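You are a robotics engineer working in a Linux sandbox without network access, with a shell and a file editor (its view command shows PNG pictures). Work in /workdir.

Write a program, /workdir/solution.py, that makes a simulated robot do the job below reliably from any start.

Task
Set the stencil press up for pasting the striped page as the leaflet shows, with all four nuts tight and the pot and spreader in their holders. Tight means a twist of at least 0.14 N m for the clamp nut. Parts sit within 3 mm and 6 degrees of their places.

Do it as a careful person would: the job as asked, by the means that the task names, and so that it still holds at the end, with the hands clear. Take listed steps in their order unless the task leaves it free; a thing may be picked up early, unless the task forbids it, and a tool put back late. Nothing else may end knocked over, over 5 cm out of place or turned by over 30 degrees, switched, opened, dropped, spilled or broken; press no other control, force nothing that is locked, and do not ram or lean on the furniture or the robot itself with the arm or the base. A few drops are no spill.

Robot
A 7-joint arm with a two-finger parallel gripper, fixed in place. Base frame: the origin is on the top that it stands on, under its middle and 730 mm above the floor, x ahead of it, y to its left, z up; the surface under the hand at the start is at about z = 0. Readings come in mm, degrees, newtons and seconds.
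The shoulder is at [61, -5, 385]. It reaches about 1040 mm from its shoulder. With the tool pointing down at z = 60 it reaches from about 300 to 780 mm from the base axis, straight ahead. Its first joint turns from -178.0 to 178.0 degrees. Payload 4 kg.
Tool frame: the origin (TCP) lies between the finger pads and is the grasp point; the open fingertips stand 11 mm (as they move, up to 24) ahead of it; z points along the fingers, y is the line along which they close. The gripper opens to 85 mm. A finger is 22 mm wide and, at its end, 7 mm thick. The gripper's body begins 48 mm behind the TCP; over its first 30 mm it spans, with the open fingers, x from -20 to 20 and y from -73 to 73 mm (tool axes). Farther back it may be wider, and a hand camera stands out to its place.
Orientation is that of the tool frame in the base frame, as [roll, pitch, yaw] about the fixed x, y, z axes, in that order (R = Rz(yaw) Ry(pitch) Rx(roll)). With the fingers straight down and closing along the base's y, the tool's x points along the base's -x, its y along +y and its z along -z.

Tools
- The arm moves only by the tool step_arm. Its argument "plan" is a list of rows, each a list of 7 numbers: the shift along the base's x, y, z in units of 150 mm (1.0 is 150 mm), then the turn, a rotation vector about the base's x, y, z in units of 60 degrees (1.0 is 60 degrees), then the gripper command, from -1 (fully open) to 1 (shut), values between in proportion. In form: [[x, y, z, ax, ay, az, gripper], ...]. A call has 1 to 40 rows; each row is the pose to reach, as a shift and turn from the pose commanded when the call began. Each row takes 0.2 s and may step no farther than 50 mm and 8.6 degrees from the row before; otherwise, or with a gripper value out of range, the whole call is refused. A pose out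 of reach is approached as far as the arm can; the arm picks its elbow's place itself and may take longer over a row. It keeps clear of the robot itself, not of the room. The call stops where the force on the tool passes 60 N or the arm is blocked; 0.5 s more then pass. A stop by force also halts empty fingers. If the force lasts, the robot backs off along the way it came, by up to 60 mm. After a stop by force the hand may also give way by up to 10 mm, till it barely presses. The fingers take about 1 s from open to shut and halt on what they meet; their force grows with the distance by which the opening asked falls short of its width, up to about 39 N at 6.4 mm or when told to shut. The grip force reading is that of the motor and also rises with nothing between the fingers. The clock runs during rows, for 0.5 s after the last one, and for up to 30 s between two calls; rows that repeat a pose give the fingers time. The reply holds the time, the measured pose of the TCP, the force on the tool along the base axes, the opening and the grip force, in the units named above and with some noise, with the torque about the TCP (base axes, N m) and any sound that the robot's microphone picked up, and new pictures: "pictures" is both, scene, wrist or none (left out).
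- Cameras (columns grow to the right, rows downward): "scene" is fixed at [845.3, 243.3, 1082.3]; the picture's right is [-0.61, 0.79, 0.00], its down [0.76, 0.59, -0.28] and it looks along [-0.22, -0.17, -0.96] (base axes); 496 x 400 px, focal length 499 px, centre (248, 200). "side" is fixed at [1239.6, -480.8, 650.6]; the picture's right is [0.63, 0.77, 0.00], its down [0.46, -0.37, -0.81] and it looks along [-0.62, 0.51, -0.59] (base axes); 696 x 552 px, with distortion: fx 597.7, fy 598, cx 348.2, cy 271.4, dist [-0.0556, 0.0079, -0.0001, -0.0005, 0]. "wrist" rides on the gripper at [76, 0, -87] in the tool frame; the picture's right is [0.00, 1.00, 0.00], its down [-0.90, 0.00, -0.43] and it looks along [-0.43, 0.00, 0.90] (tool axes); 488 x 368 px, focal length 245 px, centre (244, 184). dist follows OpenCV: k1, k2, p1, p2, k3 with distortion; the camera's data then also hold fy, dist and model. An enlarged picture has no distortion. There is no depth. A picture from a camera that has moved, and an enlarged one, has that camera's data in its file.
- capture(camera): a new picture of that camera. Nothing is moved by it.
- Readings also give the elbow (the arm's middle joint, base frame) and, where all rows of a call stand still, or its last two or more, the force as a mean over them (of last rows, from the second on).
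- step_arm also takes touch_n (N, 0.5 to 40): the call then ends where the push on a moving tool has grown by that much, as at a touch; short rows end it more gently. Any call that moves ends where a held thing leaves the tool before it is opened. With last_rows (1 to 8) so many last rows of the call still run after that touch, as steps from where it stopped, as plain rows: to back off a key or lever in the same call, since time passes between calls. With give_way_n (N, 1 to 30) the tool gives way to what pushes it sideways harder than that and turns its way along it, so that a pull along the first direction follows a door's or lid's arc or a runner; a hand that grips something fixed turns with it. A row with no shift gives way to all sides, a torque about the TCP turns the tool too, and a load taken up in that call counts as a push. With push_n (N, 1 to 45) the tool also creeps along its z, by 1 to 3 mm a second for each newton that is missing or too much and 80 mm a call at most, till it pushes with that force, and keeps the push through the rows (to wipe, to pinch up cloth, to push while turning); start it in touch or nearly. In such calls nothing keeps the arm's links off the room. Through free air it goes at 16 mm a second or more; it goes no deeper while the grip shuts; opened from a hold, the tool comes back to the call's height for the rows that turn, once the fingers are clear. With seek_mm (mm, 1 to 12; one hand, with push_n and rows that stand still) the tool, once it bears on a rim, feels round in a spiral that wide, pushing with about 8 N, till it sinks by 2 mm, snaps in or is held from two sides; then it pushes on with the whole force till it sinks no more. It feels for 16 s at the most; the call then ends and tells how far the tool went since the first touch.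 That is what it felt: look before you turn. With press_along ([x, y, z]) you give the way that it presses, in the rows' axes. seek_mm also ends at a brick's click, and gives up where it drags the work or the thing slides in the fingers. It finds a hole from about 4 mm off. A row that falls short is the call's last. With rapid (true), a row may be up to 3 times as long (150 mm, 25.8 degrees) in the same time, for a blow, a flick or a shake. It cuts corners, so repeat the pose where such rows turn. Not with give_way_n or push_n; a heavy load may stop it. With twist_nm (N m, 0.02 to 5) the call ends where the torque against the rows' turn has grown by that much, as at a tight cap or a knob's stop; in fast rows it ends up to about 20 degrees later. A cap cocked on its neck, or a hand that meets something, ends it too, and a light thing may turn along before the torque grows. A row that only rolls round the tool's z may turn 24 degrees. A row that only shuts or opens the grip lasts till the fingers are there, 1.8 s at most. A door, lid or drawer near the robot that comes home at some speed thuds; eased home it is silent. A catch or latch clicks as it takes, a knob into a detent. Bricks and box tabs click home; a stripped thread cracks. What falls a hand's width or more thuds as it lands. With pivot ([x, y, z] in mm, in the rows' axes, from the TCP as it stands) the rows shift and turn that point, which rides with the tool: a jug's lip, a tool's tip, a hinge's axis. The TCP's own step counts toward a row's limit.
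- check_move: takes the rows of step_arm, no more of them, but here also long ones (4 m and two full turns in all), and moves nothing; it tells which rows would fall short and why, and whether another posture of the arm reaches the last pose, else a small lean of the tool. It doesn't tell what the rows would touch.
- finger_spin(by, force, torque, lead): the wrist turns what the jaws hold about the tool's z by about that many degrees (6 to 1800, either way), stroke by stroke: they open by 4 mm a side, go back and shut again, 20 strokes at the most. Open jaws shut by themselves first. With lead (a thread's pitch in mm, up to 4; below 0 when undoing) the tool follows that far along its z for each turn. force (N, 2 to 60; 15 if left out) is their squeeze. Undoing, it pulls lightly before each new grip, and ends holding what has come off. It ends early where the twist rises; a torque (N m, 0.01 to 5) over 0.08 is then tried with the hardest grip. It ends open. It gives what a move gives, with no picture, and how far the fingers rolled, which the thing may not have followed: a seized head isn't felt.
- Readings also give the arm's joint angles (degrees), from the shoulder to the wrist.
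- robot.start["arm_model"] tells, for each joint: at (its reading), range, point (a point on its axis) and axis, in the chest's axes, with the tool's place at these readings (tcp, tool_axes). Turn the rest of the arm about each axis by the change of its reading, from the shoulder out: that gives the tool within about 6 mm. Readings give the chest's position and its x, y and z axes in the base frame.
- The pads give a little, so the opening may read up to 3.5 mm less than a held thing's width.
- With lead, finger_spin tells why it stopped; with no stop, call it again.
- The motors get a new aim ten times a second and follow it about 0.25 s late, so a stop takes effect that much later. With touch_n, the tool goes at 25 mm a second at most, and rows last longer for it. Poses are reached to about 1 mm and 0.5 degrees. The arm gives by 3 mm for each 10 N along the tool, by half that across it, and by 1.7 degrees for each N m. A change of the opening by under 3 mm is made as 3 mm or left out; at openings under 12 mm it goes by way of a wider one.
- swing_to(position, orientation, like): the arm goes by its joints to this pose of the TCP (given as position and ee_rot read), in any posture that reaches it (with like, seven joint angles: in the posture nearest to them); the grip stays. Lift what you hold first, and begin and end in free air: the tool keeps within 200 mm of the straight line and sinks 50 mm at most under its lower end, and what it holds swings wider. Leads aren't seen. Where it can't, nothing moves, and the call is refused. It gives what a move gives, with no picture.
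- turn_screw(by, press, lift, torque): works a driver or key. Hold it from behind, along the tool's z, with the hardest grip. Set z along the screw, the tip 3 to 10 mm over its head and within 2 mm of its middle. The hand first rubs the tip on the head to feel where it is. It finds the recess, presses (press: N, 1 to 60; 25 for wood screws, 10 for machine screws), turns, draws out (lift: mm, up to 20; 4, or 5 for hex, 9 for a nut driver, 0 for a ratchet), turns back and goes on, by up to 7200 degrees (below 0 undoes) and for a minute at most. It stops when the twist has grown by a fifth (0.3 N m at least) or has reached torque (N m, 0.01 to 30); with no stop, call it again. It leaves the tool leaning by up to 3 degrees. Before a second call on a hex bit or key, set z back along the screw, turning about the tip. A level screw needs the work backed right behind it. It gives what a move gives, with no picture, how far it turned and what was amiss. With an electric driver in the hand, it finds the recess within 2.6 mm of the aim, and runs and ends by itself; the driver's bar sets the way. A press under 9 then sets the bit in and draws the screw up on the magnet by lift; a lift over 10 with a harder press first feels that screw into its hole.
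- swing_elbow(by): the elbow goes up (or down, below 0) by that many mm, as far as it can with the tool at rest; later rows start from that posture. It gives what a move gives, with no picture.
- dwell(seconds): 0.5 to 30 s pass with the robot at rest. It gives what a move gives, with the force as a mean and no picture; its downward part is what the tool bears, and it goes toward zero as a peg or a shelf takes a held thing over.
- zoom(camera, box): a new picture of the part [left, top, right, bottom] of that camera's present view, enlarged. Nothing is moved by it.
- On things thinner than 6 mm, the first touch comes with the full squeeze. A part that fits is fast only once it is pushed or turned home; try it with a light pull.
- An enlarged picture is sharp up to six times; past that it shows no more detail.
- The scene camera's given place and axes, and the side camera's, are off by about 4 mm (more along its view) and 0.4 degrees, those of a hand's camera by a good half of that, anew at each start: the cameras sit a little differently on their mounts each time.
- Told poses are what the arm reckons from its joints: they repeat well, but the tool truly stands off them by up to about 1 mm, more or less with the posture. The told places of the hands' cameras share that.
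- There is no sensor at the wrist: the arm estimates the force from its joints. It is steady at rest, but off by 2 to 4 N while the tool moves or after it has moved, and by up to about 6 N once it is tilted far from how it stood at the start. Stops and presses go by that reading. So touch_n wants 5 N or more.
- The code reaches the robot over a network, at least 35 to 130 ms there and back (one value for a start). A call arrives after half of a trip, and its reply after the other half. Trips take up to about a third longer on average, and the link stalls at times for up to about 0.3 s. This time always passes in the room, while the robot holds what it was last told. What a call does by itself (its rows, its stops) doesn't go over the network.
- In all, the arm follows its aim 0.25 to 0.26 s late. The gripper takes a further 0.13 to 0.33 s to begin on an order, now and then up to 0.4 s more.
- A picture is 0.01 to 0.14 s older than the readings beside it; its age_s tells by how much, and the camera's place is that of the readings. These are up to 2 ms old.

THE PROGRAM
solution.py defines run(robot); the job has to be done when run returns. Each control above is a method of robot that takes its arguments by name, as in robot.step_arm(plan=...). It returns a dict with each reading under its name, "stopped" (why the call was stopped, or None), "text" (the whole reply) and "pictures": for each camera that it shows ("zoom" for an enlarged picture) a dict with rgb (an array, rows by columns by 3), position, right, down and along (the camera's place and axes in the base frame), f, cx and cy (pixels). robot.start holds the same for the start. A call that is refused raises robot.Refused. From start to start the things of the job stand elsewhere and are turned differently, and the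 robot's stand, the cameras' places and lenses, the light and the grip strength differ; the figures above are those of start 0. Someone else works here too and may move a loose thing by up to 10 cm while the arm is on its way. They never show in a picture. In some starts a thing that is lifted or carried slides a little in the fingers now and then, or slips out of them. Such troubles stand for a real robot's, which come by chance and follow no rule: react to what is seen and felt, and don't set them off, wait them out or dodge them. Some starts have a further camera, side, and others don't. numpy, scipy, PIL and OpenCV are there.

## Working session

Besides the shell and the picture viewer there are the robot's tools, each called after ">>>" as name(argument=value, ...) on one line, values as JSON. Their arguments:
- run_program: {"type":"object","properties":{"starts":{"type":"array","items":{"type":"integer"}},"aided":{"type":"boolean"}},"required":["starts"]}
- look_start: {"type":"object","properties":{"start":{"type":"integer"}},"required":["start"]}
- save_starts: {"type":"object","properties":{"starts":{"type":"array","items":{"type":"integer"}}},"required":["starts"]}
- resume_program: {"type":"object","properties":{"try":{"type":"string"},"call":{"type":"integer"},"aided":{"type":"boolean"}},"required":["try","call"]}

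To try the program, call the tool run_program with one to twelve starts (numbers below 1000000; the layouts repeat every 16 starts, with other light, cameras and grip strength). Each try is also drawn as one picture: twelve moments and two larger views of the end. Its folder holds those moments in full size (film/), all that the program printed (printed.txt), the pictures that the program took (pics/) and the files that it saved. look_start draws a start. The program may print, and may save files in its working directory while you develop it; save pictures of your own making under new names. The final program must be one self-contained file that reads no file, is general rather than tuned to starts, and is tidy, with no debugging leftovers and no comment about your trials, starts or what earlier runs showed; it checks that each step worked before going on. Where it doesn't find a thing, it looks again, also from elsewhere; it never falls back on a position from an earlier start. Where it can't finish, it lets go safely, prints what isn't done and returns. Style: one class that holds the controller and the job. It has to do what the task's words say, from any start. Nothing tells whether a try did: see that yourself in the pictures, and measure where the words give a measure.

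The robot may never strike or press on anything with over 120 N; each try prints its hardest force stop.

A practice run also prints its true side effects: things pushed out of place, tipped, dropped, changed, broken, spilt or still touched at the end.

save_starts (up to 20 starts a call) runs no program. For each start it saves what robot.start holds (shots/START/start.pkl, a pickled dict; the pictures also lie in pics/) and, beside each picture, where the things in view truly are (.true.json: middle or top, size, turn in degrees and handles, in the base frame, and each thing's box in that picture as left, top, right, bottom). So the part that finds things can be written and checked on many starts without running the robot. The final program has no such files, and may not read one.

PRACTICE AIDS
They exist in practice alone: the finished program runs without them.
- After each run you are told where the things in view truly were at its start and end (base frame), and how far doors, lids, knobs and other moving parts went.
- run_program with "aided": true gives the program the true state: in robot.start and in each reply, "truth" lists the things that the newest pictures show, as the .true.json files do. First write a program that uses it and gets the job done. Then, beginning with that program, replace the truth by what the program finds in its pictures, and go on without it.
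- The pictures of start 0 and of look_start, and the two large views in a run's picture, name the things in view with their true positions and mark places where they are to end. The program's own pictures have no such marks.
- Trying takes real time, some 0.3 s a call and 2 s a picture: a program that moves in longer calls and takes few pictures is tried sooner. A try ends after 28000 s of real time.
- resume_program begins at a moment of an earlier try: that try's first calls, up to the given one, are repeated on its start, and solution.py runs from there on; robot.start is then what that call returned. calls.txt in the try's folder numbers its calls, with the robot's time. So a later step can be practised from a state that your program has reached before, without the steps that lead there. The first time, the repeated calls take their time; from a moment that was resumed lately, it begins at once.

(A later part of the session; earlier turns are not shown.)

```bash
cd /workdir; cat dev/reco.py dev/tilt.py dev/harness.py dev/stub.py dev/drop.py; ls runs
```

```text
import sys; sys.path.insert(0,'/workdir/dev')
from tilt import *
import io,contextlib
C=CASES+[('026_start77','bar',142,143),('026_start77','bar',151,152),('026_start77','bar',155,156),('026_start69','spreader',152,153),('026_start69','spreader',157,158),('026_start69','spreader',166,168)]
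for run,kind,a,b in C:
    J,L,view=setup(run,a); v,c=view(a),view(b); J.look=lambda pts=None:c
    with contextlib.redirect_stdout(io.StringIO()): S=list(islice(J.sightings(kind,v,J.press,(-400,400,-215,330)),8))
    old=[e for e in L['log'] if e[0]==b][0]
    s=min(S[:3],key=lambda s:distance(s,old[2])); t=time.time()
    print(run,rel(J,s),'old %.2f'%old[3]); J.recognise(kind,s,v); print('     ',round(time.time()-t,1))
J,L,view=setup('026_start77',157); c=view(157); J.look=lambda pts=None:c
p=min((p for p in J.parts if p.kind=='bar'),key=lambda p:distance(p.pose,c.tool)); J.measure(p)
cv2.imwrite('/workdir/tmp/v.png',overlay(J,c,[('bar',p.pose)],2.5)[...,::-1])
import sys; sys.path.insert(0,'/workdir/dev')
from harness import *
import io,contextlib
CASES=[('026_start64','page',33,34),('026_start75','page',56,57),('026_start66','stencil',71,72),('026_start76','stencil',131,132),('026_start67','stencil',66,67)]
def setup(run,n):
    J,L,view=load(run); J.parts=[Record(kind=k,pose=p,failures=0) for k,p,h in L['views'][n]['parts']]; return J,L,view
if __name__=='__main__':
  for run,kind,a,b in CASES:
    J,L,view=setup(run,a); v,c=view(a),view(b)
    S=list(islice(J.sightings(kind,v,J.press,(-400,400,-215,330)),8))
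    s=S[0]; print(run,rel(J,s))
    for reach,spread in ((14,(12,12,12,15,15,10)),(22,(15,15,20,20,20,10))):
      res=[]; t=time.time()
      pixel=J.project(v,s[:3,3]); base=moved(s,J.on_level(v,pixel,36)-s[:3,3])
      for rest in RESTS[kind]:
        for i,way in enumerate([np.eye(4)]+[sp@turn(Y,20)@inverse(sp) for sp in spins(6)]):
            p,sc=J.fit(kind,base@way@rest,[c],reach,spread)
            p,sc=J.fit(kind,p,[c],6,(5,5,5,10,10,10))
            res.append((round(sc,2),i,p))
      best=max(res,key=lambda r:r[0]); print('  ',reach,[r[0] for r in res],rel(J,best[2]),'clear',round(clearance(J.solids(),carry(best[2],SHAPES[kind].skin),20),1),round(time.time()-t,1))
import sys; sys.path.insert(0,'/workdir'); sys.path.insert(0,'/workdir/dev')
import pickle, traceback, time, os, numpy as np, cv2
import press as P
from press import *
del run
np.set_printoptions(precision=2,suppress=True,linewidth=170)
def overlay(J,v,items,up=1.5,without=None):
    im=cv2.resize(np.clip(v.rgb,0,255).astype(np.uint8),None,fx=up,fy=up,interpolation=cv2.INTER_CUBIC)
    for kind,pose in items:
        if pose is None: continue
        e=J.visible_edges(kind,pose,v,STAND)
        if len(e)<5: continue
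        m=J.match_edges(e,pose,v,.5); ok=m.weight*(np.abs(J.misses(m,pose))<1+.25*m.scale)
        for p,o in zip(J.project(v,carry(pose,e[:,:3])),ok):
            cv2.circle(im,tuple(int(x) for x in np.round(((p+.5)*up-.5)*8)),9,(0,255,0) if o>.5 else (0,0,255),-1,cv2.LINE_AA,3)
    return im
def rel(J,Q):
    if Q is None: return 'None'
    L=inverse(J.press)@Q; return f"{L[:3,3]} z{L[:3,2]} yaw {np.degrees(np.arctan2(L[1,0],L[0,0])):.1f}"
class Dev(PressSetter):
    log=None
    def __init__(s,robot):
        s.log=[]; s.nview=0; s.allviews=[]; super().__init__(robot)
    def view_of(s,pic,on_hand=True):
        v=super().view_of(pic,on_hand); v.rgb=pic['rgb']; v.n=s.nview; s.nview+=1
        s.allviews.append(dict(jpg=cv2.imencode('.jpg',pic['rgb'],[1,96,cv2.IMWRITE_JPEG_SAMPLING_FACTOR,cv2.IMWRITE_JPEG_SAMPLING_FACTOR_444])[1],told=v.told,tool=v.tool,on_hand=v.on_hand,opening=v.opening,focal=v.focal,centre=v.centre,
            parts=[(p.kind,p.pose.copy(),p is s.held) for p in getattr(s,'parts',[])]))
        return v
    def dev_seen(s,kind,pose,score,view,held=False):
        ex=''
        if held and pose is not None:
            o,w=difference(s.held.in_hand,inverse(view.tool)@pose); ex=f' inhand d {o} {w}'
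        if kind=='press':
            o,w=difference(np.eye(4),inverse(s.press)@pose); print(f'  [{view.n}] press {score:.2f} d {o} {w}')
        else: print(f'  [{view.n}] {kind} {score:.2f} {rel(s,pose)}{ex}')
        s.log.append((view.n,kind,pose,score,held))
    def dev_move(s,part,m):
        t=lambda T: f"tilt {angle_between(T[:3,2],-Z):.0f} post {s.posture(T).round(0)}"
        print(f'MOVE {part.kind} t={s.reading["clock"]} cost {m.cost:.1f} stage {m.staging} {rel(s,m.target) if m.staging else ""} from {t(m.start)} to {t(m.end)} grip {m.in_hand[:3,3]}')
    def dev_say(s,tag,end=None):
        r=s.reading; ex='' if end is None else f' off {s.tool[:3,3]-end[:3,3]}'
        print(f'  {tag} t={r["clock"]} F {r["wrist_force"]} T {r["ft_torque"]} op {r["opening"]} gf {r["gripper_force"]} {(r["stopped"] or "")[:40]}{ex}')
    def follow(s,poses,**o):
        st=super().follow(poses,**o)
        if st: print('  STOP',st[:48] if 'force on the tool changed' in st else st,s.reading['wrist_force'],rel(s,s.tool) if s.press is not None else '')
        return st
    def calibrate(s,views):
        r=super().calibrate(views); print('calibrate',r,difference(np.eye(4),s.mount),s.press[:3,3],len(views)); return r
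    def note(s,r):
        super().note(r); t=r.get('text','')
        for l in t.split('\n'):
            if any(w in l for w in ('leant','sound','thud','crack','click')) and l not in getattr(s,'_said',[]): print('  !!',l,'t',r['clock'])
    def look_anew(s,near):
        print('  ANEW t',s.reading['clock']); s.anew=getattr(s,'anew',0)+1; super().look_anew(near)
    def swing(s,angles,target=None):
        r=super().swing(angles,target)
        if r and (np.abs(s.angles-angles).max()>8 or not s.at(s.commanded,3,2)): print('  LANDED',s.angles,'want',angles.round(),*difference(s.commanded,s.tool))
        if not r and s.reading['stopped']: print('  SWING STOP',s.reading['stopped'],s.reading['wrist_force'],s.angles,angles.round())
        return r
    def travel(s,target):
        r=super().travel(target)
        if not r: print('  NOT ARRIVED',s.angles,'want',s.joint_angles(target).round(),rel(s,target))
        return r
    def do(s,step):
        print(f'== {step.kind} {step.place[:2,3]} t={s.reading["clock"]}'); s.checkpoint(); super().do(step)
    def checkpoint(s):
        if not hasattr(s.robot,'n'): return
        st={k:v for k,v in s.__dict__.items() if k not in('robot','log','allviews','reading','nview')}
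        pickle.dump(st,open(f'state_{s.robot.n}.pkl','wb')); print('  checkpoint call',s.robot.n)
    def dump(s):
        pickle.dump(dict(views=s.allviews,log=s.log,mount=s.mount,white=s.white,press=s.press,leaflet=s.leaflet,parts=[(p.kind,p.pose) for p in s.parts]),open('log.pkl','wb'))
class Count:
    def __init__(s,robot,n=0): s.r=robot; s.n=n; s.start=robot.start; s.Refused=robot.Refused
    def __getattr__(s,k):
        f=getattr(s.r,k)
        def g(**a): s.n+=1; return f(**a)
        return g
def go(robot,fn=None,cls=Dev,resume=None):
    t=time.time(); out=sys.stdout; sys.stdout=open('log.txt','w',buffering=1)
    if resume:
        import glob
        d=sorted(glob.glob(f'/workdir/runs/{resume[0]}*'),key=len)[0]; F=Fake(int(d.split('start')[-1].split('_')[0])); J=cls(F)
        J.__dict__.update(pickle.load(open(f'{d}/state_{resume[1]}.pkl','rb'))); J.robot=Count(robot,resume[1]); J.robot.start=F.start
        J.note(J.robot.dwell(seconds=.5))
    else: J=cls(Count(robot))
    try: (fn or cls.run)(J)
    except Exception as e: traceback.print_exc(file=sys.stdout); print('EXC',repr(e),file=out)
    J.dump(); sys.stdout=out; L=open('log.txt').read()
    print('END t',J.reading['clock'],{k:L.count(k) for k in ('ANEW','slipped','leant','REFUSED','LANDED','SWING STOP','NOT ARR','fell short','MOVED','gripped','sought','Stopped','Not done')},'real',round(time.time()-t),'views',J.nview,'done',sum(s.part is not None for s in J.steps))
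def subset(J,kinds):
    J.find_press(); J.find_leaflet(); J.survey()
    for s in J.steps:
        if s.kind in kinds: J.do(s)
def truth(J,word,reply=None):
    r=reply or J.robot.capture(camera='wrist'); t=r.get('truth') or []
    if isinstance(t,dict): t=t.get('things',t)
    return [{k:x[k] for k in ('centre','yaw','tilt','foot_top_z') if k in x} for x in t if word in x['name']]
class Fake:
    Refused=Exception
    def __init__(s,k): s.start=pickle.load(open(f'/workdir/shots/{k%16}/start.pkl','rb'))
def load(run):
    import glob
    d=sorted(glob.glob(f'/workdir/runs/{run}*'),key=len)[0]; k=int(d.split('start')[-1].split('_')[0]); L=pickle.load(open(d+'/log.pkl','rb'))
    J=Dev(Fake(k)); J.mount,J.white,J.press,J.leaflet=L['mount'],L['white'],L['press'],L['leaflet']
    def view(n):
        v=Record(**L['views'][n]); v.rgb=cv2.imdecode(v.jpg,1); v.image=cv2.GaussianBlur(v.rgb.astype(np.float32),(0,0),.8); v.n=n; return v
    return J,L,view
if __name__=='__main__':
    from show import sheet
    J,L,view=load(sys.argv[1]); idx=[]
    for a in sys.argv[2].split(','):
        idx+=list(range(int(a.split('-')[0]),min(int(a.split('-')[-1])+1,len(L['views']))))
    cols=int(sys.argv[3]) if len(sys.argv)>3 else 4; w=int(sys.argv[4]) if len(sys.argv)>4 else 488
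    ims=[];lab=[]
    for n in idx:
        it=[e for e in L['log'] if e[0]==n]
        ims.append(overlay(J,view(n),[] if len(sys.argv)>5 else [(e[1],e[2]) for e in it],max(1,w/488))); lab.append(f'{n} '+' '.join(f'{e[1]} {e[3]:.2f}' for e in it))
    sheet(ims,'/workdir/tmp/v.png',cols,w,lab)
import sys; sys.path.insert(0,'/workdir/dev')
from harness import *
def run(robot): go(robot)
import sys; sys.path.insert(0,'/workdir/dev')
from harness import *
class Drop(Dev):
    """practice only: lets each kind of part fall once on its way"""
    todo=None; low=.45
    def travel(s,target):
        if s.todo is None:
            s.rng=np.random.default_rng(int(abs(s.robot.start['pictures']['wrist']['rgb'].astype(int).sum()))%2**31)
            s.todo=['page','pin','stencil','bar','nut','nut','pot','spreader']
        if s.held is not None and s.held.kind in s.todo and np.linalg.norm(carry(inverse(s.press),target[:3,3])[:2])<150 and s.armed:
            stops=s.route(target,ARCHES)
            if stops is not None:
                s.todo.remove(s.held.kind); s.armed=False; c=[s.angles,*stops,s.joint_angles(target)]
                L=np.cumsum([0]+[np.abs(b-a).max() for a,b in zip(c,c[1:])]); u=s.rng.uniform(s.low,1)*L[-1]; k=int(np.searchsorted(L,u))
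                for a in c[1:k]: s.swing(a)
                s.swing(c[k-1]+(c[k]-c[k-1])*(u-L[k-1])/(L[k]-L[k-1]))
                if not s.emptied():
                    print('DROP',s.held.kind,rel(s,s.tool@s.held.in_hand),'t',s.reading['clock']); s.set_opening(s.held.width+14); s.set_opening(0)
                    if s.opening>3: print('  still held')
                return False
        return super().travel(target)
    def fasten(s,step,part):
        if part.kind=='nut': return s.gauge(step,part,-THREAD) is not None
        return super().fasten(step,part)
    def do(s,step):
        s.armed=True
        try: super().do(step)
        except RuntimeError as e:
            print('FAILED',step.kind,e); s.fails=getattr(s,'fails',[])+[step.kind]
            if s.held is not None: s.stand_clear()
            if step.kind in('page','stencil'): raise
def run(robot):
    def fn(J):
        J.run(); print('FAILS',getattr(J,'fails',[]),file=sys.__stdout__)
    go(robot,fn,Drop)
002_start0
003_start5
004_start0
005_start0
006_start2
007_start2
008_start2
009_start2
010_start2
011_start4
012_start4
013_start8
014_start4
015_start4
016_start4
017_start6
017_start8
018_start1
018_start10
018_start3
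018_start6
019_start8
020_start17
020_start18
020_start19
020_start21
020_start25
020_start26
020_start27
020_start28
021_start19
021_start38
021_start39
021_start45
022_start0
023_start16
023_start20
023_start22
023_start30
023_start31
023_start33
023_start34
023_start41
024_start34
025_start48
025_start50
025_start51
025_start53
025_start54
025_start55
025_start56
025_start57
025_start58
025_start59
025_start60
025_start61
026_start64
026_start66
026_start67
026_start69
026_start72
026_start75
026_start76
026_start77
027_start101
027_start108
028_start64
028_start66
028_start67
028_start75
028_start76
028_start77
028_start82
028_start87
029_start77
030_start77
031_start69
032_start66
```

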